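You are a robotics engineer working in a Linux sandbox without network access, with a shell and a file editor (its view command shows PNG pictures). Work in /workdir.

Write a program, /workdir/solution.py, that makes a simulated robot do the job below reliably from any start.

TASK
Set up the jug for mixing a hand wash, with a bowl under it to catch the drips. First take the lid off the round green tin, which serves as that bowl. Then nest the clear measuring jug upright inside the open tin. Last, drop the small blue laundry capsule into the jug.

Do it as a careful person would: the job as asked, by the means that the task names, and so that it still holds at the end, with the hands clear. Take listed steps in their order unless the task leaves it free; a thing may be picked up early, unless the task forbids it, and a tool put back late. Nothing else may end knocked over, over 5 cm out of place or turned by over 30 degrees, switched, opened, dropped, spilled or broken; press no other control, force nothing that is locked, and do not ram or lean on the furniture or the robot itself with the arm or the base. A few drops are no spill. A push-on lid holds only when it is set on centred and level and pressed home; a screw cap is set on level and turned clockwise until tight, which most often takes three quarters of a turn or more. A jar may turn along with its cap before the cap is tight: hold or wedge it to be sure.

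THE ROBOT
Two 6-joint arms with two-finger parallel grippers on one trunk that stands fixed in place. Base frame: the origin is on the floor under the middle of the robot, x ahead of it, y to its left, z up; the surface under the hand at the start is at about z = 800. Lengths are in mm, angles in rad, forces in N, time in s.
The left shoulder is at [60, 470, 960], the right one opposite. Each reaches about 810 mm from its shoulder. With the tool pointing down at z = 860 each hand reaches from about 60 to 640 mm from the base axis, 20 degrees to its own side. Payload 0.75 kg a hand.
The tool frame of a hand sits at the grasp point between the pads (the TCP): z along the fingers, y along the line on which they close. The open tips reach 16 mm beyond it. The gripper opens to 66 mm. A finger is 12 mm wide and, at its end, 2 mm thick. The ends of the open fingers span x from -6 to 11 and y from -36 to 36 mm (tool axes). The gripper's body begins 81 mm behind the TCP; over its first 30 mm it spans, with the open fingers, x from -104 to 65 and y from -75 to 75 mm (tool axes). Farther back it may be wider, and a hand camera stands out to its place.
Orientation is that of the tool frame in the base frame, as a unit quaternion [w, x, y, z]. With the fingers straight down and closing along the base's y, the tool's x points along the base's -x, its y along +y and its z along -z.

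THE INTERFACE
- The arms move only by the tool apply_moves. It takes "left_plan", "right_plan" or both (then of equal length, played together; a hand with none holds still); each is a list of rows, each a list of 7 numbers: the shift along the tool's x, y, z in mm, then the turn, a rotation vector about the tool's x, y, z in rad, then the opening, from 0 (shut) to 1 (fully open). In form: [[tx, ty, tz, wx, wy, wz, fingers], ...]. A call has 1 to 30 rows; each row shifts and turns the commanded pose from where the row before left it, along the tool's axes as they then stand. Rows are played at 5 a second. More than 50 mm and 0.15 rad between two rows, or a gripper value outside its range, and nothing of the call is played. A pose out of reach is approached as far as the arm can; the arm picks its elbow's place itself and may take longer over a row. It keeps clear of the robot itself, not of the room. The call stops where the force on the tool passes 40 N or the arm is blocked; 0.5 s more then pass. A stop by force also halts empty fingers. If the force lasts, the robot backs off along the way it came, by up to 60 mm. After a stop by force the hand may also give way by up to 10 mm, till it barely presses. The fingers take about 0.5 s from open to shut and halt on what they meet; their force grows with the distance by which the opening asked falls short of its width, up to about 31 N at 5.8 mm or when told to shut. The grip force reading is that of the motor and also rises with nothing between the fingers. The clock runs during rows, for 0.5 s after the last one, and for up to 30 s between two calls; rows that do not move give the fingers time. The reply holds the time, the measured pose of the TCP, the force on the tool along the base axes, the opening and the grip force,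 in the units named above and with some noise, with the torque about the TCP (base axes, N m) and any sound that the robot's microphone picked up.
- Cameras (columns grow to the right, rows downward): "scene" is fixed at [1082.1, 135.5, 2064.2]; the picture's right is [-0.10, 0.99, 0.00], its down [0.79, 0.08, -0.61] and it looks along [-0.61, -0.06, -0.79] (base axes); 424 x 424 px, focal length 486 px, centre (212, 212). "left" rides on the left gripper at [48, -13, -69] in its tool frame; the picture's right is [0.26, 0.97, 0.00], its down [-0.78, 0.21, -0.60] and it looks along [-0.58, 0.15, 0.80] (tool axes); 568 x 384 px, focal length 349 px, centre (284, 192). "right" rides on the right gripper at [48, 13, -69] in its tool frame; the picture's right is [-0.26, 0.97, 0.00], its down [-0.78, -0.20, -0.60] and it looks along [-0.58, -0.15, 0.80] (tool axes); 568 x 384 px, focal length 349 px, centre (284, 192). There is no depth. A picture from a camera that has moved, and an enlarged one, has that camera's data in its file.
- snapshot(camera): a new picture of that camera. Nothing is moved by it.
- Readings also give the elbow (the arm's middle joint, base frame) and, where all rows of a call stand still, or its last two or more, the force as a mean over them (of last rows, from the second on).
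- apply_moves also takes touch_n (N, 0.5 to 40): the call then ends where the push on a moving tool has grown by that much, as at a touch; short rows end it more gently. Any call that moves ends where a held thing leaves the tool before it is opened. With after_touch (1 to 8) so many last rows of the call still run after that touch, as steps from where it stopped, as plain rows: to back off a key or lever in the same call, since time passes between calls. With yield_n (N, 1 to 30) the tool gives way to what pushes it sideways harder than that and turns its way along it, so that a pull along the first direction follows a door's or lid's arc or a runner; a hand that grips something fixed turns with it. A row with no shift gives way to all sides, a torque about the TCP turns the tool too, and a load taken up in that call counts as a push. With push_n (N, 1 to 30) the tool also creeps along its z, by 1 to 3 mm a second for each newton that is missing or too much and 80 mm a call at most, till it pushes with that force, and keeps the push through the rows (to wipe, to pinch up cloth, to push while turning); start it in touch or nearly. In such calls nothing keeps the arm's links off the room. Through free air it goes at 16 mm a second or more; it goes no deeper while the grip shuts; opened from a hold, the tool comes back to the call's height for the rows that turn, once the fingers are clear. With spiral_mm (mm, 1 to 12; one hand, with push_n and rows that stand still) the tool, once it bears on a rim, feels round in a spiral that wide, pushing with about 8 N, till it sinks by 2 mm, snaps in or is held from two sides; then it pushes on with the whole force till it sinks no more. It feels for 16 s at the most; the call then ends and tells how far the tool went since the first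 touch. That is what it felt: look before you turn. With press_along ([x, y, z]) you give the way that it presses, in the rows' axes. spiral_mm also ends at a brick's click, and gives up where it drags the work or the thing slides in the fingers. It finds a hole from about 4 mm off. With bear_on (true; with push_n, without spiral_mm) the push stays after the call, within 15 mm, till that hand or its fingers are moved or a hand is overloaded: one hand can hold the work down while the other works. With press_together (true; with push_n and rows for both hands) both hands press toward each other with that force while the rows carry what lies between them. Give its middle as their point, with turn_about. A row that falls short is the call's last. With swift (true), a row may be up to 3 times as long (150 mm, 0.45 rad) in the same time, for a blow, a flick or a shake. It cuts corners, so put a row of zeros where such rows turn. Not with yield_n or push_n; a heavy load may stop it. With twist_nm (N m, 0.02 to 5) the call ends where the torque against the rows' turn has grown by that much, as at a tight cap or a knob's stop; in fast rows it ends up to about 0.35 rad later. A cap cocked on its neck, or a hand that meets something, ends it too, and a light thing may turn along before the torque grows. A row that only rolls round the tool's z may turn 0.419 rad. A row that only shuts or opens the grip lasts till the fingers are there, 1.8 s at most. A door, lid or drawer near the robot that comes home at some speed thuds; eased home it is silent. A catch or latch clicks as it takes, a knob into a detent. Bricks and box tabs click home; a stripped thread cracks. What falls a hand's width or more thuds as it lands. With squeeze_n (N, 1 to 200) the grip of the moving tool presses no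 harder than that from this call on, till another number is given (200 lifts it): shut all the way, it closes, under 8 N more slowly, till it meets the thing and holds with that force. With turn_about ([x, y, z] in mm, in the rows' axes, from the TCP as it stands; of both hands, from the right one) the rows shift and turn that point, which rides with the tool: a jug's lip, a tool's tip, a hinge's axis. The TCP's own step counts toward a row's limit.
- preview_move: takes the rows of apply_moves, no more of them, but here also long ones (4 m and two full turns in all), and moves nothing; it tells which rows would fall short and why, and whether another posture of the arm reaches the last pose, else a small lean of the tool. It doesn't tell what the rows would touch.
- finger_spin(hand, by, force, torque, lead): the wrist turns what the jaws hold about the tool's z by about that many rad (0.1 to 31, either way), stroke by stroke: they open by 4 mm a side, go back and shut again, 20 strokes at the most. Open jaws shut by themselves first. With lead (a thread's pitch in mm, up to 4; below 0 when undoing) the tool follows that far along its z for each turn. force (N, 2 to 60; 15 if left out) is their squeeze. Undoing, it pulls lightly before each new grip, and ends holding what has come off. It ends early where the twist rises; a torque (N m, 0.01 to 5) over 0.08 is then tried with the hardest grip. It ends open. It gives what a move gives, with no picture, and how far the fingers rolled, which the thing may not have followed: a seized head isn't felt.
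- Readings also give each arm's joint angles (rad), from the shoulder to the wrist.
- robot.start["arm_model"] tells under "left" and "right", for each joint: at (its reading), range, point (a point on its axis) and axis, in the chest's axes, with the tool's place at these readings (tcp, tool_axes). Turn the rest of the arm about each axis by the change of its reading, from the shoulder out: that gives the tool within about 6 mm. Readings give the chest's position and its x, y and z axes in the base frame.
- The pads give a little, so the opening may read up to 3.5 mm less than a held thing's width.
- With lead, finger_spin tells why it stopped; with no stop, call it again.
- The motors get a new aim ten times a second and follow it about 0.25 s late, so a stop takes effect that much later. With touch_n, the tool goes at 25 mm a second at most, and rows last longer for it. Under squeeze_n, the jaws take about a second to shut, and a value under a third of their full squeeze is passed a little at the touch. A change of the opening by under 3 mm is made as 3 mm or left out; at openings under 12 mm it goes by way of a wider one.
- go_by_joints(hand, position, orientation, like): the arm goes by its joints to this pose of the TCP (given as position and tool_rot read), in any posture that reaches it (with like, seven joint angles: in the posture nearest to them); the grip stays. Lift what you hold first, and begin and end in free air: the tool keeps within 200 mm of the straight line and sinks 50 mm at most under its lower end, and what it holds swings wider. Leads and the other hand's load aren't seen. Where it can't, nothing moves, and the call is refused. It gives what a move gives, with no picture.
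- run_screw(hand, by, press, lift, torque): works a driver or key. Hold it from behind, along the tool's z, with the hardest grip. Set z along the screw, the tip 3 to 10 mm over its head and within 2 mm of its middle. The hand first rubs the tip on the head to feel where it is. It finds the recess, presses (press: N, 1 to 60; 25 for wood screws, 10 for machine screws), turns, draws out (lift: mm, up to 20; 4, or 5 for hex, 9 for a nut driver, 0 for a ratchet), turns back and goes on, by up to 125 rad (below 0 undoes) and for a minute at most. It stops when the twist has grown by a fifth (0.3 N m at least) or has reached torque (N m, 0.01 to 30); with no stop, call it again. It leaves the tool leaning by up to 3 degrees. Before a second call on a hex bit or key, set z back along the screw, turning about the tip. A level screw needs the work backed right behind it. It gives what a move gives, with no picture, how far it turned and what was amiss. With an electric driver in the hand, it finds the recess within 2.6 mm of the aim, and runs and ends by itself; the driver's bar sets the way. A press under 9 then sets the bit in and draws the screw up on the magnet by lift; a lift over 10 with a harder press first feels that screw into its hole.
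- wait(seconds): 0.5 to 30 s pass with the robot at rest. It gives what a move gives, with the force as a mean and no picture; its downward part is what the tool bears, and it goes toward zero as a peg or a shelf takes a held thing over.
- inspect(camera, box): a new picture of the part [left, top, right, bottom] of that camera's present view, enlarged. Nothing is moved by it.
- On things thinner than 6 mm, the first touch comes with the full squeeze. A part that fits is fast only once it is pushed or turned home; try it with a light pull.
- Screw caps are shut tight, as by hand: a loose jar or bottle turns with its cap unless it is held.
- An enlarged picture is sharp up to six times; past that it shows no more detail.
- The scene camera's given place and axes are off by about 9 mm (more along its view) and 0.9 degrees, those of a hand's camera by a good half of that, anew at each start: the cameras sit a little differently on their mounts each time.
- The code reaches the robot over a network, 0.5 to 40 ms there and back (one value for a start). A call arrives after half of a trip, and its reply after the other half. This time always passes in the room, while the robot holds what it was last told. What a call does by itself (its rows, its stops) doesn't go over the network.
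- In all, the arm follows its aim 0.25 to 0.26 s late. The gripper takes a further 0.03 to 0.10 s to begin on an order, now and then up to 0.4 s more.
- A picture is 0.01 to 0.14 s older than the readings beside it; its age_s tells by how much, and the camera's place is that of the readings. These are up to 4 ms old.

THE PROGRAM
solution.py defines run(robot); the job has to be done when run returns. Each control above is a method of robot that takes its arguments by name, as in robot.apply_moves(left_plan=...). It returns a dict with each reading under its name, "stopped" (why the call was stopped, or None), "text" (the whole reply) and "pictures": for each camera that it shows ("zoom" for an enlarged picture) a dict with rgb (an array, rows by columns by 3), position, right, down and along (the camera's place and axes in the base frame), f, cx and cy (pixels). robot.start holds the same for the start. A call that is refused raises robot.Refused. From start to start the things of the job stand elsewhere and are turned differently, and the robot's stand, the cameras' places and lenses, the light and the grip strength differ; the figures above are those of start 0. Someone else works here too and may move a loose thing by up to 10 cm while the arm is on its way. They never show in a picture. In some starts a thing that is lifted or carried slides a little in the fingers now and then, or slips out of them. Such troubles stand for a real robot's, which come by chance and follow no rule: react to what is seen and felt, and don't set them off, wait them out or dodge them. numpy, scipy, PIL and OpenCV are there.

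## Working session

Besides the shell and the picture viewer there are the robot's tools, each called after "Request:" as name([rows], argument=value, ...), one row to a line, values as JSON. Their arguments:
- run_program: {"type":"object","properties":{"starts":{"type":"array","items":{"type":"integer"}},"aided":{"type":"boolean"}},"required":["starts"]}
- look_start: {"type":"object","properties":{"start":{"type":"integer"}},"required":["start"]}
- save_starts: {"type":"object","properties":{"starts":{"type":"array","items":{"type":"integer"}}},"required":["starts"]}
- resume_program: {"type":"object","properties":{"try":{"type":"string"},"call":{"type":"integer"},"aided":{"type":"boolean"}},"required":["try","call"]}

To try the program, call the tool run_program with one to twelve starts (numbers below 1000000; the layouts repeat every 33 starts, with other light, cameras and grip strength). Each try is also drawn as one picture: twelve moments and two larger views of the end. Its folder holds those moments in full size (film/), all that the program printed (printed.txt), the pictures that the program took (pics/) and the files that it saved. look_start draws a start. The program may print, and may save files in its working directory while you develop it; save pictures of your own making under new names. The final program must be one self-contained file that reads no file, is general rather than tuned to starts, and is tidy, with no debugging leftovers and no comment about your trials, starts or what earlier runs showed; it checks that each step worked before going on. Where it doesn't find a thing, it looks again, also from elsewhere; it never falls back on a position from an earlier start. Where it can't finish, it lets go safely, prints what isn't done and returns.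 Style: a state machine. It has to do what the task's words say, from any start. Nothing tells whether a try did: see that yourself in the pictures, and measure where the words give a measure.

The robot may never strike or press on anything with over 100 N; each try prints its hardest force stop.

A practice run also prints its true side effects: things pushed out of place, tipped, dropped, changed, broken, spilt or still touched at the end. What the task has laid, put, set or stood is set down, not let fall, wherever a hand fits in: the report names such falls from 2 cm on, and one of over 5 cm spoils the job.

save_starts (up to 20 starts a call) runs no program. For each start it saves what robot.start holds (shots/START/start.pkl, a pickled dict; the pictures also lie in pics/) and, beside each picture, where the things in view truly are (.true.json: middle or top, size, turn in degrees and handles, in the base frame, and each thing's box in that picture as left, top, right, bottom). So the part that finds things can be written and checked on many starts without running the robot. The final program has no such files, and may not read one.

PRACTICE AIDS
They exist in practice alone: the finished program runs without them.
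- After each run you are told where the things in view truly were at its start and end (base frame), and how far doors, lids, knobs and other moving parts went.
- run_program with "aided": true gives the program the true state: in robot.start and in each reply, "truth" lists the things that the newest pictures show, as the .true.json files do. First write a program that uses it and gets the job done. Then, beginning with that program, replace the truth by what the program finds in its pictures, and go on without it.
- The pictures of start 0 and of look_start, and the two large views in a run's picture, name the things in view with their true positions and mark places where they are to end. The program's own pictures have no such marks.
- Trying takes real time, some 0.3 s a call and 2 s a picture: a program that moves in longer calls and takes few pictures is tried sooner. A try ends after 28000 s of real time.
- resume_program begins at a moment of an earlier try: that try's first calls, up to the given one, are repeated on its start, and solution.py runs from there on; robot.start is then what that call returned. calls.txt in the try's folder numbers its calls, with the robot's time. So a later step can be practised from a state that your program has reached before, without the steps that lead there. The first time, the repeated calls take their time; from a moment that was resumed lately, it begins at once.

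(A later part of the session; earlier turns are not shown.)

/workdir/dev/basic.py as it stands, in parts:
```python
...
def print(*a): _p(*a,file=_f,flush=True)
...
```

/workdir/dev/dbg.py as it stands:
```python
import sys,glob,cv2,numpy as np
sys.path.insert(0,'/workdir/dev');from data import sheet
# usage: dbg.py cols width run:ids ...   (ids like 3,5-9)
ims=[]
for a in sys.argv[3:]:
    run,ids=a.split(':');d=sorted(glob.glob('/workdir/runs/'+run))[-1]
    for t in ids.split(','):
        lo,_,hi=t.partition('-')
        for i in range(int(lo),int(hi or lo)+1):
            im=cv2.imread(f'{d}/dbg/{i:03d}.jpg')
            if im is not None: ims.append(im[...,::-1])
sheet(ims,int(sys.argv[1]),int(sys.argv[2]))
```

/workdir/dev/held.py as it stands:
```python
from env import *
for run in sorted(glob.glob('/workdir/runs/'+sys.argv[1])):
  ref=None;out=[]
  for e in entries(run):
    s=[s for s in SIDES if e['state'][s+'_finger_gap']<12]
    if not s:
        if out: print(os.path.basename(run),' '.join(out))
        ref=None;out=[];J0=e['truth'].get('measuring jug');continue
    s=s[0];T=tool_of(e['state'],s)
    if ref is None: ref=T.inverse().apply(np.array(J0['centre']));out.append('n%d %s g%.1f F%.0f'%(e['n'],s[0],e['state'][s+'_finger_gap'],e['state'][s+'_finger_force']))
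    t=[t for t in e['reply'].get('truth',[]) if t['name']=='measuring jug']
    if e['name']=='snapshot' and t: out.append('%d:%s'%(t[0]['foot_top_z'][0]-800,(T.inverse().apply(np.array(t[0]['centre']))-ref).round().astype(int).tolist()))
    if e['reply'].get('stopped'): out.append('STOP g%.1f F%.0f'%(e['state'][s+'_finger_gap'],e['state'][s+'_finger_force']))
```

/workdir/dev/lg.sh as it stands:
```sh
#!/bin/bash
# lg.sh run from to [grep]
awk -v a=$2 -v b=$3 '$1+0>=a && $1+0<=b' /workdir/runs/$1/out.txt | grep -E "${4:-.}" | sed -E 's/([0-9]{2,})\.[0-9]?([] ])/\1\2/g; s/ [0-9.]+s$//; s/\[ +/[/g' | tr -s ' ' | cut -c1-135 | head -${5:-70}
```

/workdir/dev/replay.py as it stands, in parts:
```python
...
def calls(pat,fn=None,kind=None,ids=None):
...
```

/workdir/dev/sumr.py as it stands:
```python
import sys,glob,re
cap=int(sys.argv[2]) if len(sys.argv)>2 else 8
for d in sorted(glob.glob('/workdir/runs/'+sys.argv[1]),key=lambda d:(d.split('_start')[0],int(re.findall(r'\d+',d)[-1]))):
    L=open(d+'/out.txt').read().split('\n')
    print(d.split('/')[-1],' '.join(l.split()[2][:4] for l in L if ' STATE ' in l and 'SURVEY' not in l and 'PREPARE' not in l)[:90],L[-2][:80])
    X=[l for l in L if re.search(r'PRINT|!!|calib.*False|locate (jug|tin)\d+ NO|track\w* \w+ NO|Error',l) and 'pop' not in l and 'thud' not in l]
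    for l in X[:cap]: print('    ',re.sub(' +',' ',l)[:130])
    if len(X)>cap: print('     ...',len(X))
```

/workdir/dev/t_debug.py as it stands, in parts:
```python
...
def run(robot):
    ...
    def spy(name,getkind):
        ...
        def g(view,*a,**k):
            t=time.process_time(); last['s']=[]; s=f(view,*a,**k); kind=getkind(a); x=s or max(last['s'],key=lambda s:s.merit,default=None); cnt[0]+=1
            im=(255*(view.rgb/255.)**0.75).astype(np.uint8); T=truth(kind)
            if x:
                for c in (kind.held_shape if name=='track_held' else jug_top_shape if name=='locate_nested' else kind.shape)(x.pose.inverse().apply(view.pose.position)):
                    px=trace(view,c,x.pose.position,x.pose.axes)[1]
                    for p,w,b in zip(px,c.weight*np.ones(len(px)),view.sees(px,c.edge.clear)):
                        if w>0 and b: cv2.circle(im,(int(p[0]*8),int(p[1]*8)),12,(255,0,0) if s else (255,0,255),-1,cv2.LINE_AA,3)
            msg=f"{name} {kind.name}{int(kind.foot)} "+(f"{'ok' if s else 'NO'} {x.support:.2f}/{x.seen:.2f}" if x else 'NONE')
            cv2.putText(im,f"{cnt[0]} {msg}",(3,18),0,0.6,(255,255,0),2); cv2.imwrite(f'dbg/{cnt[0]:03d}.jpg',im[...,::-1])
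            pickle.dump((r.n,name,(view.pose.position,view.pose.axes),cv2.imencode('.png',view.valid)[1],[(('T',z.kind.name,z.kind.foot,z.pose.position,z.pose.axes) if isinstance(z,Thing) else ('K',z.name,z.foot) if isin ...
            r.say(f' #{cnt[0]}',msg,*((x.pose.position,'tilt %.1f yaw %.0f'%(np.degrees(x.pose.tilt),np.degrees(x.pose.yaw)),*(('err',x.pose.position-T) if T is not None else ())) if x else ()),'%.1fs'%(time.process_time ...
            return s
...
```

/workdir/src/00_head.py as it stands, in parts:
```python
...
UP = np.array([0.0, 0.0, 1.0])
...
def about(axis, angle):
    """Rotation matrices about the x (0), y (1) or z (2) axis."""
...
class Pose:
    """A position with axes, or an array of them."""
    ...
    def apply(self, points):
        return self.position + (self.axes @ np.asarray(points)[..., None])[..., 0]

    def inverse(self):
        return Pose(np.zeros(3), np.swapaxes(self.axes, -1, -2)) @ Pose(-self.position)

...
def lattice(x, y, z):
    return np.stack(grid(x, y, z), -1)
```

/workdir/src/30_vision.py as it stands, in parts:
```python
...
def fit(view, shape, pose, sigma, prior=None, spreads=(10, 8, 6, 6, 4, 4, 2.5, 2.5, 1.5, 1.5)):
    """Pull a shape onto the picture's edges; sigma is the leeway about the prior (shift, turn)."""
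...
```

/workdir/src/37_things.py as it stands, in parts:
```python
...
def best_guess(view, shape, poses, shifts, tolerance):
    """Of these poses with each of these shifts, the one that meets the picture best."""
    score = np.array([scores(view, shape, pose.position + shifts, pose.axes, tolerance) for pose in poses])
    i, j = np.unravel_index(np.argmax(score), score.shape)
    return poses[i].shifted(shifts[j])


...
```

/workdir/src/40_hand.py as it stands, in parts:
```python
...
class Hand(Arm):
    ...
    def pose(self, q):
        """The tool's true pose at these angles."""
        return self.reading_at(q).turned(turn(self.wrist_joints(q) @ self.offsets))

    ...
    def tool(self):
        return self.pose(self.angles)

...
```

View /workdir/v/a.png

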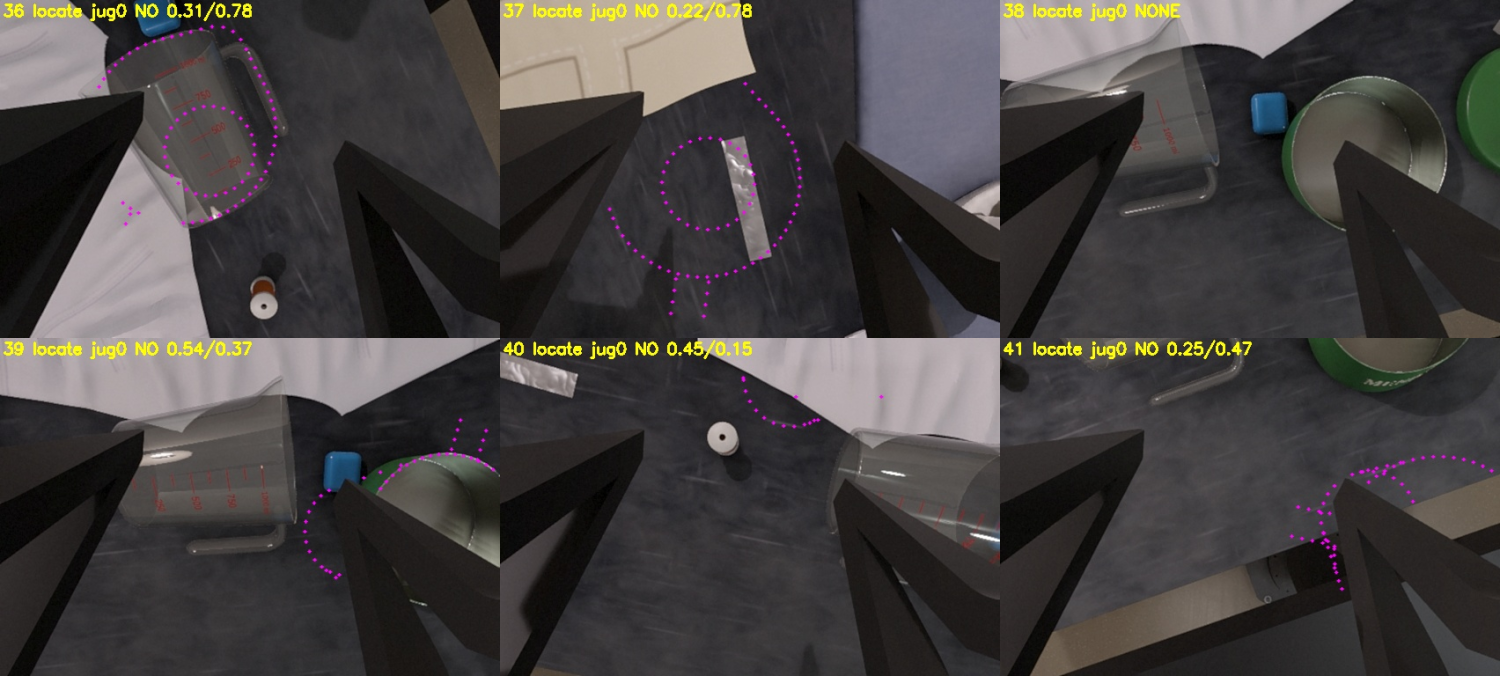

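Request:
run_program(starts=[129,145,147,149,151,153,154,155,156,160,161,164], aided=true)

```text
start 129: the program ran to its end; ended at 402 s after 215 calls; force stops 0; side effects: none; picture: runs/019_start129/film.png
truly, at the start (base frame, mm): mending tin middle [440.0, -80.0, 830.0], turned -90.0 degrees; measuring jug middle [461.0, 163.0, 872.0], turned 175.0 degrees; laundry capsule middle [508.0, 52.0, 809.0], turned 175.0 degrees; lid middle [440.0, -80.0, 863.0], turned -90.0 degrees; thread spool middle [540.0, 320.0, 821.0], turned -90.0 degrees
truly, at the end (base frame, mm): mending tin middle [441.0, -84.0, 830.0], turned -91.0 degrees; measuring jug middle [426.0, -77.0, 876.0], turned 174.0 degrees; laundry capsule middle [461.0, -91.0, 826.0], turned 56.0 degrees; lint roller middle [310.0, -700.0, 826.0], turned -78.0 degrees; ruler middle [410.0, -700.0, 801.0], turned -94.0 degrees; pencil middle [470.0, -680.0, 804.0], turned -81.0 degrees; lid middle [447.0, -289.0, 817.0], turned -92.0 degrees; dial middle [570.0, -640.0, 848.0], turned to 0.0 degrees (shut 0.0, open 355.0)
truly, parts that move: dial turns from 0 (shut) to 355 (open) degrees: 0 at the start, 0 to 0 on the way, 0 at the end
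NEST_JUG: the right arm stopped: stopped in row 7 (right hand): the held thing left the tool; the commanded pose is now the measured one

start 145: the program ran to its end; ended at 218 s after 135 calls; force stops 0; side effects: none; picture: runs/019_start145/film.png
truly, at the start (base frame, mm): mending tin middle [370.0, -276.0, 830.0], turned -90.0 degrees; measuring jug middle [326.0, 0.0, 872.0], turned 8.0 degrees; laundry capsule middle [525.0, -136.0, 809.0], turned -3.0 degrees; lid middle [370.0, -276.0, 863.0], turned -90.0 degrees; chevron reflector middle [554.0, -330.0, 800.0], its own corners [[527.0, -292.0, 800.0], [527.0, -368.0, 800.0], [590.0, -330.0, 800.0], [590.0, -330.0, 800.0]], 100% lying open
truly, at the end (base frame, mm): mending tin middle [371.0, -276.0, 830.0], turned -90.0 degrees; measuring jug middle [390.0, -277.0, 876.0], turned -21.0 degrees; laundry capsule middle [387.0, -269.0, 829.0], turned 151.0 degrees; lid middle [460.0, -450.0, 817.0], turned -85.0 degrees; lint roller middle [310.0, -700.0, 826.0], turned -78.0 degrees; ruler middle [410.0, -700.0, 801.0], turned -94.0 degrees; pencil middle [470.0, -680.0, 804.0], turned -81.0 degrees; dial middle [570.0, -640.0, 848.0], turned to 0.0 degrees (shut 0.0, open 355.0)
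truly, parts that move: dial turns from 0 (shut) to 355 (open) degrees: 0 at the start, 0 to 0 on the way, 0 at the end
NEST_JUG: the jug is no longer where it was

start 147: the program ran to its end; ended at 233 s after 135 calls; force stops 0; side effects: none; picture: runs/019_start147/film.png
truly, at the start (base frame, mm): mending tin middle [320.0, -130.0, 830.0], turned -90.0 degrees; measuring jug middle [303.0, 60.0, 872.0], turned 78.0 degrees; laundry capsule middle [471.0, -59.0, 809.0], turned -61.0 degrees; lid middle [320.0, -130.0, 863.0], turned -90.0 degrees; thread spool middle [420.0, 270.0, 821.0], turned -90.0 degrees; chevron reflector middle [504.0, -330.0, 800.0], its own corners [[477.0, -292.0, 800.0], [477.0, -368.0, 800.0], [540.0, -330.0, 800.0], [540.0, -330.0, 800.0]], 100% lying open
truly, at the end (base frame, mm): mending tin middle [319.0, -132.0, 830.0], turned -91.0 degrees; measuring jug middle [313.0, -116.0, 876.0], turned 118.0 degrees; laundry capsule middle [329.0, -116.0, 817.0], turned 135.0 degrees; lid middle [346.0, -335.0, 817.0], turned -82.0 degrees; lint roller middle [260.0, -700.0, 826.0], turned -78.0 degrees; ruler middle [360.0, -700.0, 801.0], turned -94.0 degrees; dial middle [520.0, -640.0, 848.0], turned to 0.0 degrees (shut 0.0, open 355.0); pencil middle [420.0, -680.0, 804.0], turned -81.0 degrees; thread spool middle [420.0, 270.0, 821.0], turned -90.0 degrees; reflector strip middle [520.0, 560.0, 800.0], its own corners [[513.0, 631.0, 800.0], [503.0, 491.0, 800.0], [527.0, 489.0, 800.0], [537.0, 629.0, 800.0]], 100% lying open; kitchen timer middle [520.0, -640.0, 817.0], turned -102.0 degrees; linen spray bottle trigger middle [520.0, -829.0, 980.0], turned to -0.0 degrees (shut 0.0,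 open 20.0)
truly, parts that move: dial turns from 0 (shut) to 355 (open) degrees: 0 at the start, 0 to 0 on the way, 0 at the end; linen spray bottle trigger turns from 0 (shut) to 20 (open) degrees: -0 at the start, -0 to -0 on the way, -0 at the end
DROP_CAPSULE: the capsule is no longer where it was

start 149: the program ran to its end; ended at 200 s after 126 calls; force stops 0; side effects: none; picture: runs/019_start149/film.png
truly, at the start (base frame, mm): mending tin middle [370.0, -325.0, 830.0], turned -90.0 degrees; measuring jug middle [322.0, 6.0, 872.0], turned 120.0 degrees; laundry capsule middle [538.0, -150.0, 809.0], turned 76.0 degrees; lid middle [370.0, -325.0, 863.0], turned -90.0 degrees; chevron reflector middle [554.0, -430.0, 800.0], its own corners [[527.0, -392.0, 800.0], [527.0, -468.0, 800.0], [590.0, -430.0, 800.0], [590.0, -430.0, 800.0]], 100% lying open; reflector strip middle [570.0, 460.0, 800.0], its own corners [[563.0, 531.0, 800.0], [553.0, 391.0, 800.0], [577.0, 389.0, 800.0], [587.0, 529.0, 800.0]], 100% lying open
truly, at the end (base frame, mm): mending tin middle [370.0, -324.0, 830.0], turned -90.0 degrees; measuring jug middle [358.0, -308.0, 876.0], turned 121.0 degrees; laundry capsule middle [370.0, -309.0, 826.0], turned 64.0 degrees; lid middle [364.0, -514.0, 817.0], turned -91.0 degrees

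start 151: the program ran to its end; ended at 220 s after 126 calls; force stops 0; side effects: none; picture: runs/019_start151/film.png
truly, at the start (base frame, mm): mending tin middle [370.0, -265.0, 830.0], turned -90.0 degrees; measuring jug middle [330.0, 58.0, 872.0], turned -147.0 degrees; laundry capsule middle [519.0, -98.0, 809.0], turned -97.0 degrees; lid middle [370.0, -265.0, 863.0], turned -90.0 degrees
truly, at the end (base frame, mm): mending tin middle [371.0, -265.0, 830.0], turned -90.0 degrees; measuring jug middle [357.0, -268.0, 876.0], turned -164.0 degrees; laundry capsule middle [384.0, -256.0, 817.0], turned -146.0 degrees; lid middle [377.0, -460.0, 817.0], turned -89.0 degrees; lint roller middle [310.0, -750.0, 826.0], turned -78.0 degrees

start 153: the program ran to its end; ended at 229 s after 126 calls; force stops 0; side effects: none; picture: runs/019_start153/film.png
truly, at the start (base frame, mm): mending tin middle [370.0, -28.0, 830.0], turned -90.0 degrees; measuring jug middle [363.0, 248.0, 872.0], turned 4.0 degrees; laundry capsule middle [488.0, 139.0, 809.0], turned -76.0 degrees; lid middle [370.0, -28.0, 863.0], turned -90.0 degrees; thread spool middle [470.0, 372.0, 821.0], turned -90.0 degrees; chevron reflector middle [554.0, -430.0, 800.0], its own corners [[527.0, -392.0, 800.0], [527.0, -468.0, 800.0], [590.0, -430.0, 800.0], [590.0, -430.0, 800.0]], 100% lying open
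truly, at the end (base frame, mm): mending tin middle [370.0, -30.0, 830.0], turned -90.0 degrees; measuring jug middle [393.0, -41.0, 876.0], turned -7.0 degrees; laundry capsule middle [382.0, -48.0, 829.0], turned -49.0 degrees; lid middle [374.0, -234.0, 817.0], turned -109.0 degrees

start 154: the program ran to its end; ended at 225 s after 126 calls; force stops 0; side effects: none; picture: runs/019_start154/film.png
truly, at the start (base frame, mm): mending tin middle [370.0, -47.0, 830.0], turned -90.0 degrees; measuring jug middle [331.0, 348.0, 872.0], turned 117.0 degrees; laundry capsule middle [523.0, 217.0, 809.0], turned -131.0 degrees; thread spool middle [470.0, 353.0, 821.0], turned -90.0 degrees; reflector strip middle [570.0, 510.0, 800.0], its own corners [[563.0, 581.0, 800.0], [553.0, 441.0, 800.0], [577.0, 439.0, 800.0], [587.0, 579.0, 800.0]], 100% lying open; chevron reflector middle [554.0, -380.0, 800.0], its own corners [[527.0, -342.0, 800.0], [527.0, -418.0, 800.0], [590.0, -380.0, 800.0], [590.0, -380.0, 800.0]], 100% lying open
truly, at the end (base frame, mm): mending tin middle [369.0, -49.0, 830.0], turned -90.0 degrees; measuring jug middle [361.0, -45.0, 876.0], turned 112.0 degrees; laundry capsule middle [381.0, -77.0, 829.0], turned 172.0 degrees; thread spool middle [470.0, 353.0, 821.0], turned -90.0 degrees; lint roller middle [310.0, -750.0, 826.0], turned -78.0 degrees; ruler middle [410.0, -750.0, 801.0], turned -94.0 degrees
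truly, parts that move: dial turns from 0 (shut) to 355 (open) degrees: 0 at the start, 0 to 0 on the way, 0 at the end

start 155: the program ran to its end; ended at 254 s after 142 calls; force stops 0; side effects: none; picture: runs/019_start155/film.png
truly, at the start (base frame, mm): mending tin middle [370.0, -39.0, 830.0], turned -90.0 degrees; measuring jug middle [320.0, 259.0, 872.0], turned -144.0 degrees; laundry capsule middle [469.0, 183.0, 809.0], turned 74.0 degrees; thread spool middle [470.0, 361.0, 821.0], turned -90.0 degrees
truly, at the end (base frame, mm): mending tin middle [370.0, -42.0, 830.0], turned -91.0 degrees; measuring jug middle [360.0, -61.0, 876.0], turned -125.0 degrees; laundry capsule middle [378.0, -59.0, 817.0], turned -76.0 degrees; lint roller middle [310.0, -750.0, 826.0], turned -78.0 degrees; ruler middle [410.0, -750.0, 801.0], turned -94.0 degrees
NEST_JUG: the jug is no longer where it was

start 156: the program ran to its end; ended at 191 s after 117 calls; force stops 0; side effects: none; picture: runs/019_start156/film.png
truly, at the start (base frame, mm): mending tin middle [420.0, -248.0, 830.0], turned -90.0 degrees; measuring jug middle [376.0, 47.0, 872.0], turned 128.0 degrees; laundry capsule middle [569.0, -213.0, 809.0], turned -73.0 degrees; lid middle [420.0, -248.0, 863.0], turned -90.0 degrees
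truly, at the end (base frame, mm): mending tin middle [420.0, -248.0, 830.0], turned -90.0 degrees; measuring jug middle [414.0, -223.0, 876.0], turned 131.0 degrees; laundry capsule middle [421.0, -211.0, 829.0], turned 162.0 degrees; lid middle [460.0, -442.0, 817.0], turned -83.0 degrees

start 160: the program ran to its end; ended at 232 s after 129 calls; force stops 0; side effects: none; picture: runs/019_start160/film.png
truly, at the start (base frame, mm): mending tin middle [370.0, -84.0, 830.0], turned -90.0 degrees; measuring jug middle [364.0, 247.0, 872.0], turned 78.0 degrees; laundry capsule middle [495.0, 103.0, 809.0], turned 77.0 degrees; lid middle [370.0, -84.0, 863.0], turned -90.0 degrees; thread spool middle [470.0, 316.0, 821.0], turned -90.0 degrees
truly, at the end (base frame, mm): mending tin middle [369.0, -85.0, 830.0], turned -90.0 degrees; measuring jug middle [366.0, -72.0, 876.0], turned 103.0 degrees; laundry capsule middle [362.0, -68.0, 817.0], turned -60.0 degrees; thread spool middle [470.0, 316.0, 821.0], turned -90.0 degrees; lid middle [443.0, -266.0, 817.0], turned -97.0 degrees; pressing cloth middle [463.0, 699.0, 801.0], its own corners [[296.0, 816.0, 801.0], [300.0, 592.0, 801.0], [620.0, 591.0, 801.0], [616.0, 815.0, 801.0]], 100% lying open

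start 161: the program ran to its end; ended at 219 s after 125 calls; force stops 0; side effects: none; picture: runs/019_start161/film.png
truly, at the start (base frame, mm): mending tin middle [370.0, -210.0, 830.0], turned -90.0 degrees; measuring jug middle [309.0, 68.0, 872.0], turned -177.0 degrees; laundry capsule middle [516.0, -226.0, 809.0], turned 14.0 degrees; lid middle [370.0, -210.0, 863.0], turned -90.0 degrees; thread spool middle [470.0, 190.0, 821.0], turned -90.0 degrees; chevron reflector middle [554.0, -330.0, 800.0], its own corners [[527.0, -292.0, 800.0], [527.0, -368.0, 800.0], [590.0, -330.0, 800.0], [590.0, -330.0, 800.0]], 100% lying open
truly, at the end (base frame, mm): mending tin middle [371.0, -210.0, 830.0], turned -90.0 degrees; measuring jug middle [361.0, -209.0, 876.0], turned 169.0 degrees; laundry capsule middle [348.0, -209.0, 826.0], turned 88.0 degrees; lid middle [385.0, -413.0, 817.0], turned -85.0 degrees; lint roller middle [310.0, -700.0, 826.0], turned -78.0 degrees; ruler middle [410.0, -700.0, 801.0], turned -94.0 degrees; pencil middle [470.0, -680.0, 804.0], turned -81.0 degrees; dial middle [570.0, -640.0, 848.0], turned to 0.0 degrees (shut 0.0, open 355.0)
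truly, parts that move: dial turns from 0 (shut) to 355 (open) degrees: 0 at the start, 0 to 0 on the way, 0 at the end

start 164: the program ran to its end; ended at 197 s after 119 calls; force stops 0; side effects: none; picture: runs/019_start164/film.png
truly, at the start (base frame, mm): mending tin middle [320.0, -303.0, 830.0], turned -90.0 degrees; measuring jug middle [283.0, -59.0, 872.0], turned -96.0 degrees; laundry capsule middle [485.0, -107.0, 809.0], turned 30.0 degrees; lid middle [320.0, -303.0, 863.0], turned -90.0 degrees; reflector strip middle [520.0, 460.0, 800.0], its own corners [[513.0, 531.0, 800.0], [503.0, 391.0, 800.0], [528.0, 389.0, 800.0], [538.0, 529.0, 800.0]], 100% lying open; pressing cloth middle [413.0, 699.0, 801.0], its own corners [[246.0, 816.0, 801.0], [250.0, 592.0, 801.0], [570.0, 591.0, 801.0], [566.0, 815.0, 801.0]], 100% lying open; chevron reflector middle [504.0, -430.0, 800.0], its own corners [[477.0, -392.0, 800.0], [477.0, -468.0, 800.0], [540.0, -430.0, 800.0], [540.0, -430.0, 800.0]], 100% lying open
truly, at the end (base frame, mm): mending tin middle [320.0, -303.0, 830.0], turned -90.0 degrees; measuring jug middle [318.0, -317.0, 876.0], turned -96.0 degrees; laundry capsule middle [315.0, -286.0, 817.0], turned -145.0 degrees; lid middle [314.0, -504.0, 817.0], turned -93.0 degrees; chevron reflector middle [504.0, -430.0, 800.0], its own corners [[477.0, -392.0, 800.0], [477.0, -468.0, 800.0], [540.0, -430.0, 800.0], [540.0, -430.0, 800.0]], 100% lying open
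```

```bash
cd /workdir; mkdir -p bak && cat src/*.py > bak/v1.py; python3 dev/sumr.py '019*' 3 | grep -v "OPEN NEST DROP WITH"; python3 dev/held.py '019_start129'; dev/lg.sh 019_start129 0 300 "PLAN"| cut -c1-90;  for s in 154 155; do grep "locate lid0 ok" runs/019_start$s/out.txt | tail -1; done; for r in runs/019*; do awk -v r=$r '/PLAN/{j=($3=="drop")} j&&/track jug/{printf "%s %s | ",$5,$6}' $r/out.txt; done
```

```text
019_start129 OPEN NEST RELA NEST RECO NEST DROP WITH 215 END t=402 MB 233 cpu 102
     122 !! ['stopped in row 7 (right hand): the held thing left the tool; the commanded pose is now the measured one']
     122 PRINT NEST_JUG: the right arm stopped: stopped in row 7 (right hand): the held thing left the tool; the commanded pose is now 
019_start145 OPEN NEST RECO NEST DROP WITH 135 END t=218 MB 197 cpu 48
     59 #23 track jug0 NO 0.13/0.41 [317.3 44. 793. ] tilt 3.4 yaw 10 err [-20.8 103. -7. ] 0.8s
     59 PRINT NEST_JUG: the jug is no longer where it was
019_start147 OPEN NEST DROP RECO DROP WITH 135 END t=233 MB 196 cpu 47
     76 #29 track_held jug0 NO 0.39/0.36 [ 310.1 -143.3 873.9] tilt 6.4 yaw 117 err [ -8.1 -11.3 -4.1] 0.3s
     78 #31 track_held jug0 NO 0.36/0.38 [ 305.4 -141.5 879.7] tilt 6.0 yaw 117 err [ -6.8 -10.5 -1.3] 0.3s
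     80 #33 track_held jug0 NO 0.30/0.36 [ 308.4 -137.5 864.8] tilt 3.8 yaw 117 err [-2. -8.6 0.8] 0.3s
     ... 7
     74 #27 track_held jug0 NONE 0.3s
     78 #29 track_held jug0 NO 0.44/0.46 [377.3 -4.3 878.6] tilt 7.5 yaw -14 err [ 9.3 12.9 2.6] 0.3s
     80 #31 track_held jug0 NO 0.27/0.55 [377.6 -16.2 874.9] tilt 5.3 yaw -14 err [-3.5 15.8 -1.1] 0.3s
     ... 6
     16 #3 locate jug0 NO 0.27/0.61 [ 506.7 -113.4 790.6] tilt 1.9 yaw 115 err [ 169.4 -449. -9.4] 1.4s
     78 #30 track_held jug0 NO 0.44/0.61 [354.9 -53.9 883. ] tilt 6.1 yaw 68 err [-10.5 -3. 4. ] 0.3s
     80 #32 track_held jug0 NO 0.32/0.48 [349.4 -64. 863.4] tilt 10.4 yaw 67 err [-17. -12.1 2.4] 0.3s
     ... 5
019_start155 OPEN NEST RECO NEST DROP WITH 142 END t=254 MB 194 cpu 49
     62 #23 track jug0 NO 0.12/0.58 [318.6 266.9 790.9] tilt 6.4 yaw -137 err [-62.5 36.3 -9.1] 0.8s
     62 PRINT NEST_JUG: the jug is no longer where it was
     73 #28 track_held jug0 NO 0.47/0.68 [385.6 41.9 888.6] tilt 4.2 yaw 128 err [ 2.6 -8.5 25.6] 0.3s
     75 #29 track_held jug0 NO 0.41/0.68 [ 418.5 -240.8 889.1] tilt 4.3 yaw 120 err [-0.2 -3.7 25.1] 0.3s
     77 #31 track_held jug0 NO 0.43/0.68 [ 419. -237.1 876. ] tilt 4.6 yaw 120 err [ 0.3 -3. 25. ] 0.3s
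     ... 5
     77 #29 track_held jug0 NO 0.38/0.43 [ 390.4 -220. 879.9] tilt 7.4 yaw 175 err [16.6 -6.6 -1.1] 0.3s
     79 #31 track_held jug0 NO 0.39/0.43 [ 391.8 -218.7 867.4] tilt 8.7 yaw 175 err [19. -5.3 -0.6] 0.3s
     81 #33 track_held jug0 NO 0.40/0.46 [ 396.4 -212.9 842.7] tilt 10.9 yaw 175 err [23.6 -1.5 2.7] 0.3s
     ... 4
     73 #29 track_held jug0 NO 0.45/0.61 [ 323. -306.4 881.9] tilt 0.8 yaw -91 err [-0.5 -6.3 -0.1] 0.3s
     75 #31 track_held jug0 NO 0.47/0.61 [ 322.2 -309.3 867.4] tilt 1.0 yaw -91 err [ 0.8 -5.3 1.4] 0.3s
019_start129 n79 l g4.3 F21 8:[9, -1, 3] 86:[9, 0, 2] 83:[8, -1, 3]
019_start129 n119 r g5.4 F21 6:[9, -1, 2] STOP g0.0 F17
019_start129 n150 r g6.2 F21 19:[6, 3, 0] 91:[6, 4, 0] 96:[5, 5, 1] 86:[5, 4, 1] 77:[5, 4, 1] 43:[6, 4, 1] 42:[4, 3, 1]
25 PLAN put_aside lid right cost 0.2 lean -0.28 az -98 goal [440 -290 800] q [0.7 0.8 1.1 
68 PLAN put_aside jug left cost 4.4 lean -0.26 az -88 goal [410 70 800] q [-0.6 0.6 1.4 0.
106 PLAN nest jug right cost 1.7 lean -0.56 az 111 goal [447 -90 804 ] q [1. 0.9 0.9 -0.3 
138 PLAN nest jug right cost 2.0 lean -0.56 az 111 goal [451 -91 804 ] q [0.9 0.9 0.8 -0.3
183 PLAN drop capsule left cost 5.3 lean -0.60 az -79 goal [453 -87 949] q [-0.6 1.1 0.8 -
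123  #51 locate lid0 ok 0.92/1.00 [ 470.  -211.5  797.2] tilt 0.5 yaw -0 err [-1.   1.5 -2.8] 0.6s
139  #62 locate lid0 ok 0.91/1.00 [ 464.2 -218.   811.4] tilt 0.4 yaw 0 err [ 2.2 -4.  11.4] 0.6s
ok 0.79/0.29 | ok 0.79/0.30 | ok 0.86/0.29 | ok 0.83/0.29 | ok 0.92/0.34 | ok 0.74/0.20 | ok 0.87/0.23 | ok 0.91/0.30 | ok 0.86/0.36 | ok 0.85/0.38 | ok 0.85/0.26 | ok 0.85/0.31 | 
```

```bash
cd /workdir && python3 dev/held.py '019_start1[456]*' | cut -c1-130; python3 dev/dbg.py 3 500 '019_start147:29,33' '019_start156:28' '019_start161:33' '019_start164:29' '019_start154:32'
```

```text
019_start145 n82 r g4.3 F29 11:[9, 4, -2] 76:[7, 3, -1] 78:[8, 3, -1] 66:[7, 3, -1] 36:[8, 3, -1] 35:[8, 3, 0]
019_start147 n70 r g4.7 F30 7:[7, -3, -4] 82:[8, -3, -3] 78:[4, 3, -5] 81:[5, 3, -6] 64:[4, 3, -4] 34:[4, 3, -4] 34:[4, 3, -4]
019_start149 n68 r g4.8 F21 11:[0, 0, 0] 87:[-3, 2, 0] 88:[-3, -8, 2] 91:[-1, -7, 2] 89:[-2, -8, 2] 73:[-1, -8, 1] 45:[-1, -9, 2] 
019_start151 n70 r g5.1 F33 6:[6, 1, 3] 89:[6, 0, 3] 86:[7, 0, 6] 88:[8, -1, 6] 68:[8, 0, 5] 41:[8, 0, 5] 40:[7, 0, 6]
019_start153 n72 l g4.0 F26 13:[11, -3, -2] 90:[13, -5, -2] 76:[15, -3, 0] 76:[16, -4, -1] 52:[15, -3, 0] 29:[14, -4, 0] 28:[14, -
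019_start154 n72 l g5.2 F29 10:[3, -2, -1] 81:[0, -3, -2] 79:[4, -12, -1] 61:[4, -12, 0] 34:[4, -11, 0] 32:[3, -10, 1]
019_start155 n85 l g6.9 F32 12:[3, 1, -1] 83:[-1, -1, -2] 80:[-2, -8, -3] 68:[-1, -8, -3] 60:[-1, -7, -3] 33:[0, -7, -3] 33:[-1, -
019_start156 n69 r g6.6 F33 8:[3, -1, -2] 63:[6, 2, 17] 64:[1, 0, 15] 51:[1, 0, 14] 23:[1, 0, 15] 22:[1, 0, 16]
019_start160 n68 l g6.2 F33 8:[5, -2, -1] 86:[5, -1, -1] 88:[6, -1, -3] 86:[6, 0, -3] 61:[6, 0, -3] 36:[6, -1, -3] 37:[7, 0, -3]
019_start161 n71 r g6.0 F23 6:[9, 0, 1] 83:[10, 0, 0] 81:[10, 0, 2] 68:[10, 0, 2] 40:[10, 0, 2] 40:[10, 0, 2]
019_start164 n67 r g3.6 F33 12:[5, -1, -2] 80:[6, -2, -3] 82:[2, 2, -3] 66:[2, 2, -2] 37:[2, 2, -2] 36:[2, 2, -2]
```

View /workdir/v/a.png

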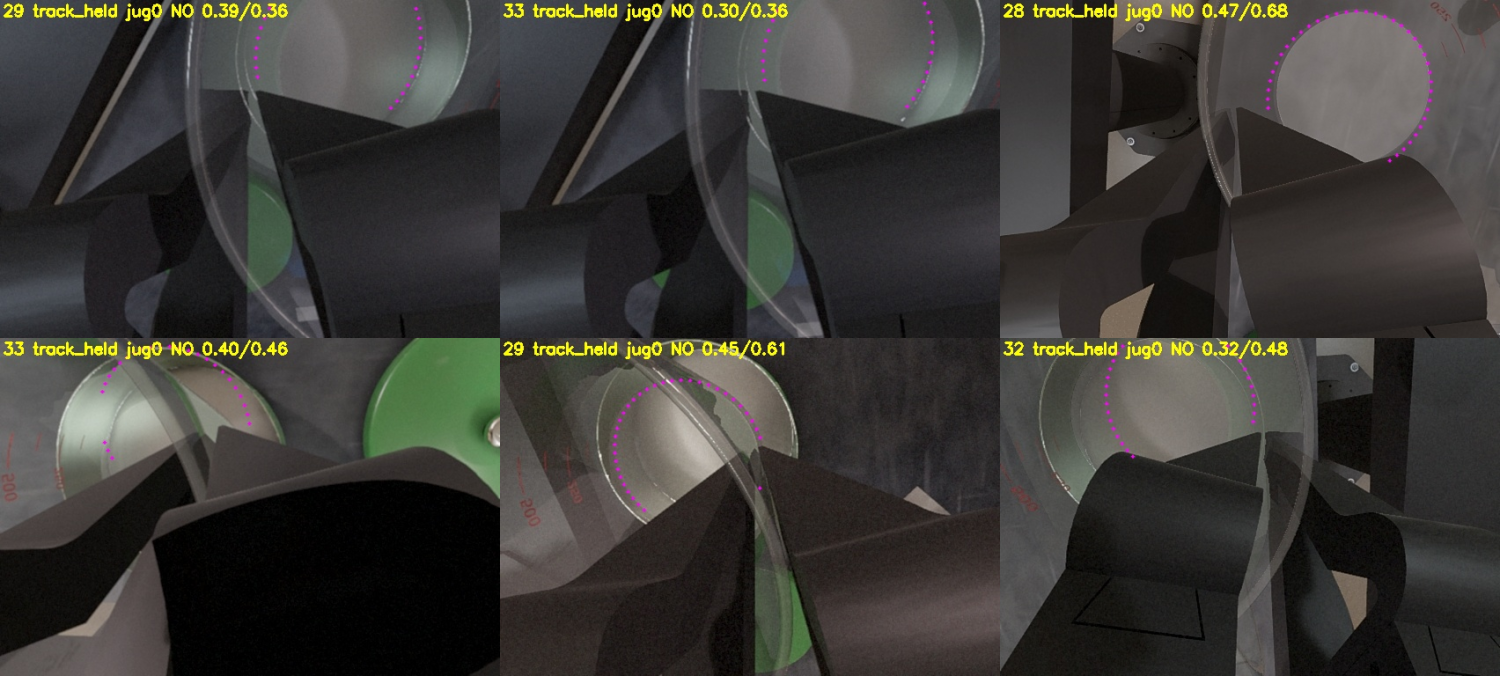

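```bash
cd /workdir/dev && cat > t_held.py <<'E'
from replay import *
import re
def th(view,kind,tool,grasp,sigma,ys,tol=4):
    view, shape, unmoved = copy(view), partial(reframed, kind.held_shape, grasp), Pose(np.zeros(3))
    view.pose = tool.inverse() @ view.pose
    slides = lattice(np.arange(-6, 7, 2), ys, np.arange(-4, 39, 3))
    swivels = [Pose(np.zeros(3), about(1, angle)) for angle in np.linspace(-0.5, 0.5, 17)]
    out=[]
    for guess in (unmoved, best_guess(view, shape, swivels, slides, tol)):
        slip = fit(view, shape, guess, sigma, unmoved)
        if (abs(slip.pose.position - 17 * UP) < (10, 5, 27)).all(): out.append(replace(slip, pose=tool @ slip.pose @ grasp.inverse()))
    return max(out,key=lambda s:s.merit,default=None)
V={'old':([1,.5,2,.01,.03,.003],(-1.5,0,1.5)),'new':([1,.5,4,.025,.04,.05],(-6,-3,0,3,6))}
R={k:[] for k in V};ids=[]
for id,v,fn,a,e in calls(sys.argv[1],'track_held','jug'):
    run,i=id.split(':');L=open(f'/workdir/runs/{run}/out.txt').read().split(f' #{i} track_held')[0]
    base=np.array(re.findall(r'track jug0 ok.*err \[(.*)\]',L)[-1].split(),float)
    t=e['truth']['measuring jug'];ids.append(id)
    for k in V:
        s=th(v,*a,*V[k])
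        R[k].append([s.support,s.seen,*(s.pose.apply((14,0,72))-t['centre']-base),np.degrees(s.pose.tilt),t.get('tilt',0)] if s else [0]*7)
pickle.dump((ids,R),open('/tmp/held.pk','wb'))
for k in V:
    r=np.array(R[k])
    for lo,hi in((0,.5),(.5,.6),(.6,.7),(.7,.8),(.8,1.1)):
        m=(r[:,0]>=lo)&(r[:,0]<hi)
        if m.any(): print(k,lo,m.sum(),'z rms %.1f max %.0f'%(np.sqrt((r[m,4]**2).mean()),abs(r[m,4]).max()),'xy rms %.1f'%np.sqrt((r[m,2:4]**2).sum(1).mean()),'tilt %.1f'%r[m,5].mean())
r=np.array(R['new'])
for i in np.nonzero((r[:,0]>.5)&(abs(r[:,4])>9))[0][:14]: print(ids[i],(r[i]*(100,100,1,1,1,1,1)).round())
E
python3 t_held.py '01[789]*'
```

```text
old 0 26 z rms 10.1 max 16 xy rms 5.7 tilt 5.9
old 0.5 23 z rms 3.0 max 8 xy rms 6.5 tilt 0.8
old 0.6 56 z rms 2.8 max 7 xy rms 5.0 tilt 1.0
old 0.7 28 z rms 2.6 max 6 xy rms 5.5 tilt 0.7
old 0.8 36 z rms 1.9 max 5 xy rms 5.1 tilt 1.3
new 0 18 z rms 9.1 max 16 xy rms 6.7 tilt 5.9
new 0.5 18 z rms 3.7 max 9 xy rms 6.8 tilt 1.8
new 0.6 51 z rms 3.2 max 9 xy rms 4.2 tilt 1.7
new 0.7 37 z rms 3.4 max 9 xy rms 4.5 tilt 1.3
new 0.8 45 z rms 2.7 max 8 xy rms 4.9 tilt 1.6
018_start140:31 [57. 54.  4. -2.  9.  2.  2.]
019_start155:41 [76. 54. -4.  3.  9.  1.  2.]
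```

```bash
cd /workdir/dev && python3 - <<'E'
import pickle,numpy as np
np.set_printoptions(suppress=True,linewidth=200)
ids,R=pickle.load(open('/tmp/held.pk','rb'))
for i,n in enumerate(ids):
    if n.startswith(('019_start156','017_start113','017_start16:','018_start102')): print(n,*[(np.array(R[k][i])*(100,100,1,1,1,1,1)).round().astype(int) for k in R])
E
python3 held.py '017*' | cut -c1-130
```

```text
017_start113:27 [62 59 -2  1  1  2  3] [65 59 -3  1  4  1  3]
017_start113:28 [62 59 -3  1  2  1  2] [62 59 -2  1  2  1  2]
017_start113:29 [63 62 -3  2  3  2  1] [70 62 -3  3  5  2  1]
017_start113:43 [69 66 -1  3  2  1  1] [71 64 -1  3  3  1  1]
017_start113:44 [55 68 -3  4 -1  3  2] [57 68 -1  3  3  2  2]
017_start113:45 [72 71 -3  6  2  3  2] [55 64 -3  6  7  6  2]
017_start113:47 [70 71 -3  8  1  1  1] [74 70 -2  8  1  1  1]
017_start113:49 [76 64 -4  6  2  3  2] [82 62  0  8  2  1  2]
017_start113:51 [78 62 -4  6  3  0  1] [80 61 -2  8  3  2  1]
017_start113:53 [80 62 -4  6  3  0  1] [85 61 -1  8  3  2  1]
017_start113:55 [81 61 -3  6  3  0  1] [85 61  0  8  3  2  1]
017_start16:27 [95 52  0  1  0  0  0] [95 54 -1  0  0  1  0]
017_start16:28 [95 52  0  0  0  0  0] [95 54  0  0 -1  1  0]
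017_start16:29 [96 52 -1 -1  1  0  0] [95 54 -2 -1  1  0  0]
017_start16:54 [89 38  0  6 -1  1  3] [92 38  1  7 -1  2  3]
017_start16:55 [86 38 -1  5 -2  0  2] [88 38  0  6 -1  1  2]
017_start16:56 [63 39 -2  4  0  2  1] [68 36 -1  4  2  1  1]
017_start16:58 [63 38 -1  4 -1  1  2] [62 36  0  5  0  1  2]
017_start16:60 [65 39 -1  5  0  1  2] [64 36 -1  5  1  0  2]
017_start16:62 [54 39  0  4 -2  0  2] [60 38  0  5 -1  1  2]
017_start16:64 [56 39  0  4 -1  0  2] [56 36  0  5  1  1  2]
018_start102:27 [91 25 -2  6 -1  1  3] [90 27  0  6 -3  2  3]
018_start102:28 [93 25 -1  6 -1  0  3] [90 27  1  7 -2  1  3]
018_start102:29 [54 27 11  5  4  1  2] [46 43 19 -5 10  8  2]
018_start102:31 [57 27 10  5  4  1  3] [57 29 11  4  4  1  3]
018_start102:33 [60 27 11  4  4  0  3] [62 29 11  4  4  0  3]
018_start102:35 [61 27 12  5  4  0  3] [56 29 12  5  4  1  3]
018_start102:37 [56 27 12  5  4  0  3] [60 29 12  5  4  1  3]
019_start156:27 [94 59  3 -1  0  1  2] [94 59  2 -1  0  1  2]
019_start156:28 [47 68  4 -9 16  4  4] [95 71  3 -2  0  4  4]
019_start156:29 [41 68  1 -4 16  4  4] [69 70  1  2  5  2  4]
019_start156:31 [43 68  1 -4 15  5  4] [71 70  0  2  4  3  4]
019_start156:33 [42 68  2 -5 15  4  4] [69 71  2  0  4  3  4]
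019_start156:35 [40 66  1 -5 16  4  4] [67 70  2  1  4  3  4]
017_start113 n73 l g2.9 F22 15:[4, 1, -2] 86:[3, 2, -1] 90:[4, 2, 0]
017_start113 n110 r g4.8 F21 11:[2, 2, -1] 83:[7, 2, 2] 83:[8, 6, 6] 89:[8, 7, 5] 66:[11, 5, 7] 68:[12, 6, 8] 40:[12, 6, 7] 40:[11
017_start16 n72 l g4.4 F29 15:[-1, -1, -1] 89:[-1, -1, -1] 88:[-3, -1, -1]
017_start16 n125 r g6.7 F29 5:[0, 2, -3] 90:[1, 2, -3] 85:[1, 2, -4] 86:[1, 2, -4] 72:[1, 3, -5] 45:[0, 2, -5] 44:[0, 2, -4]
```

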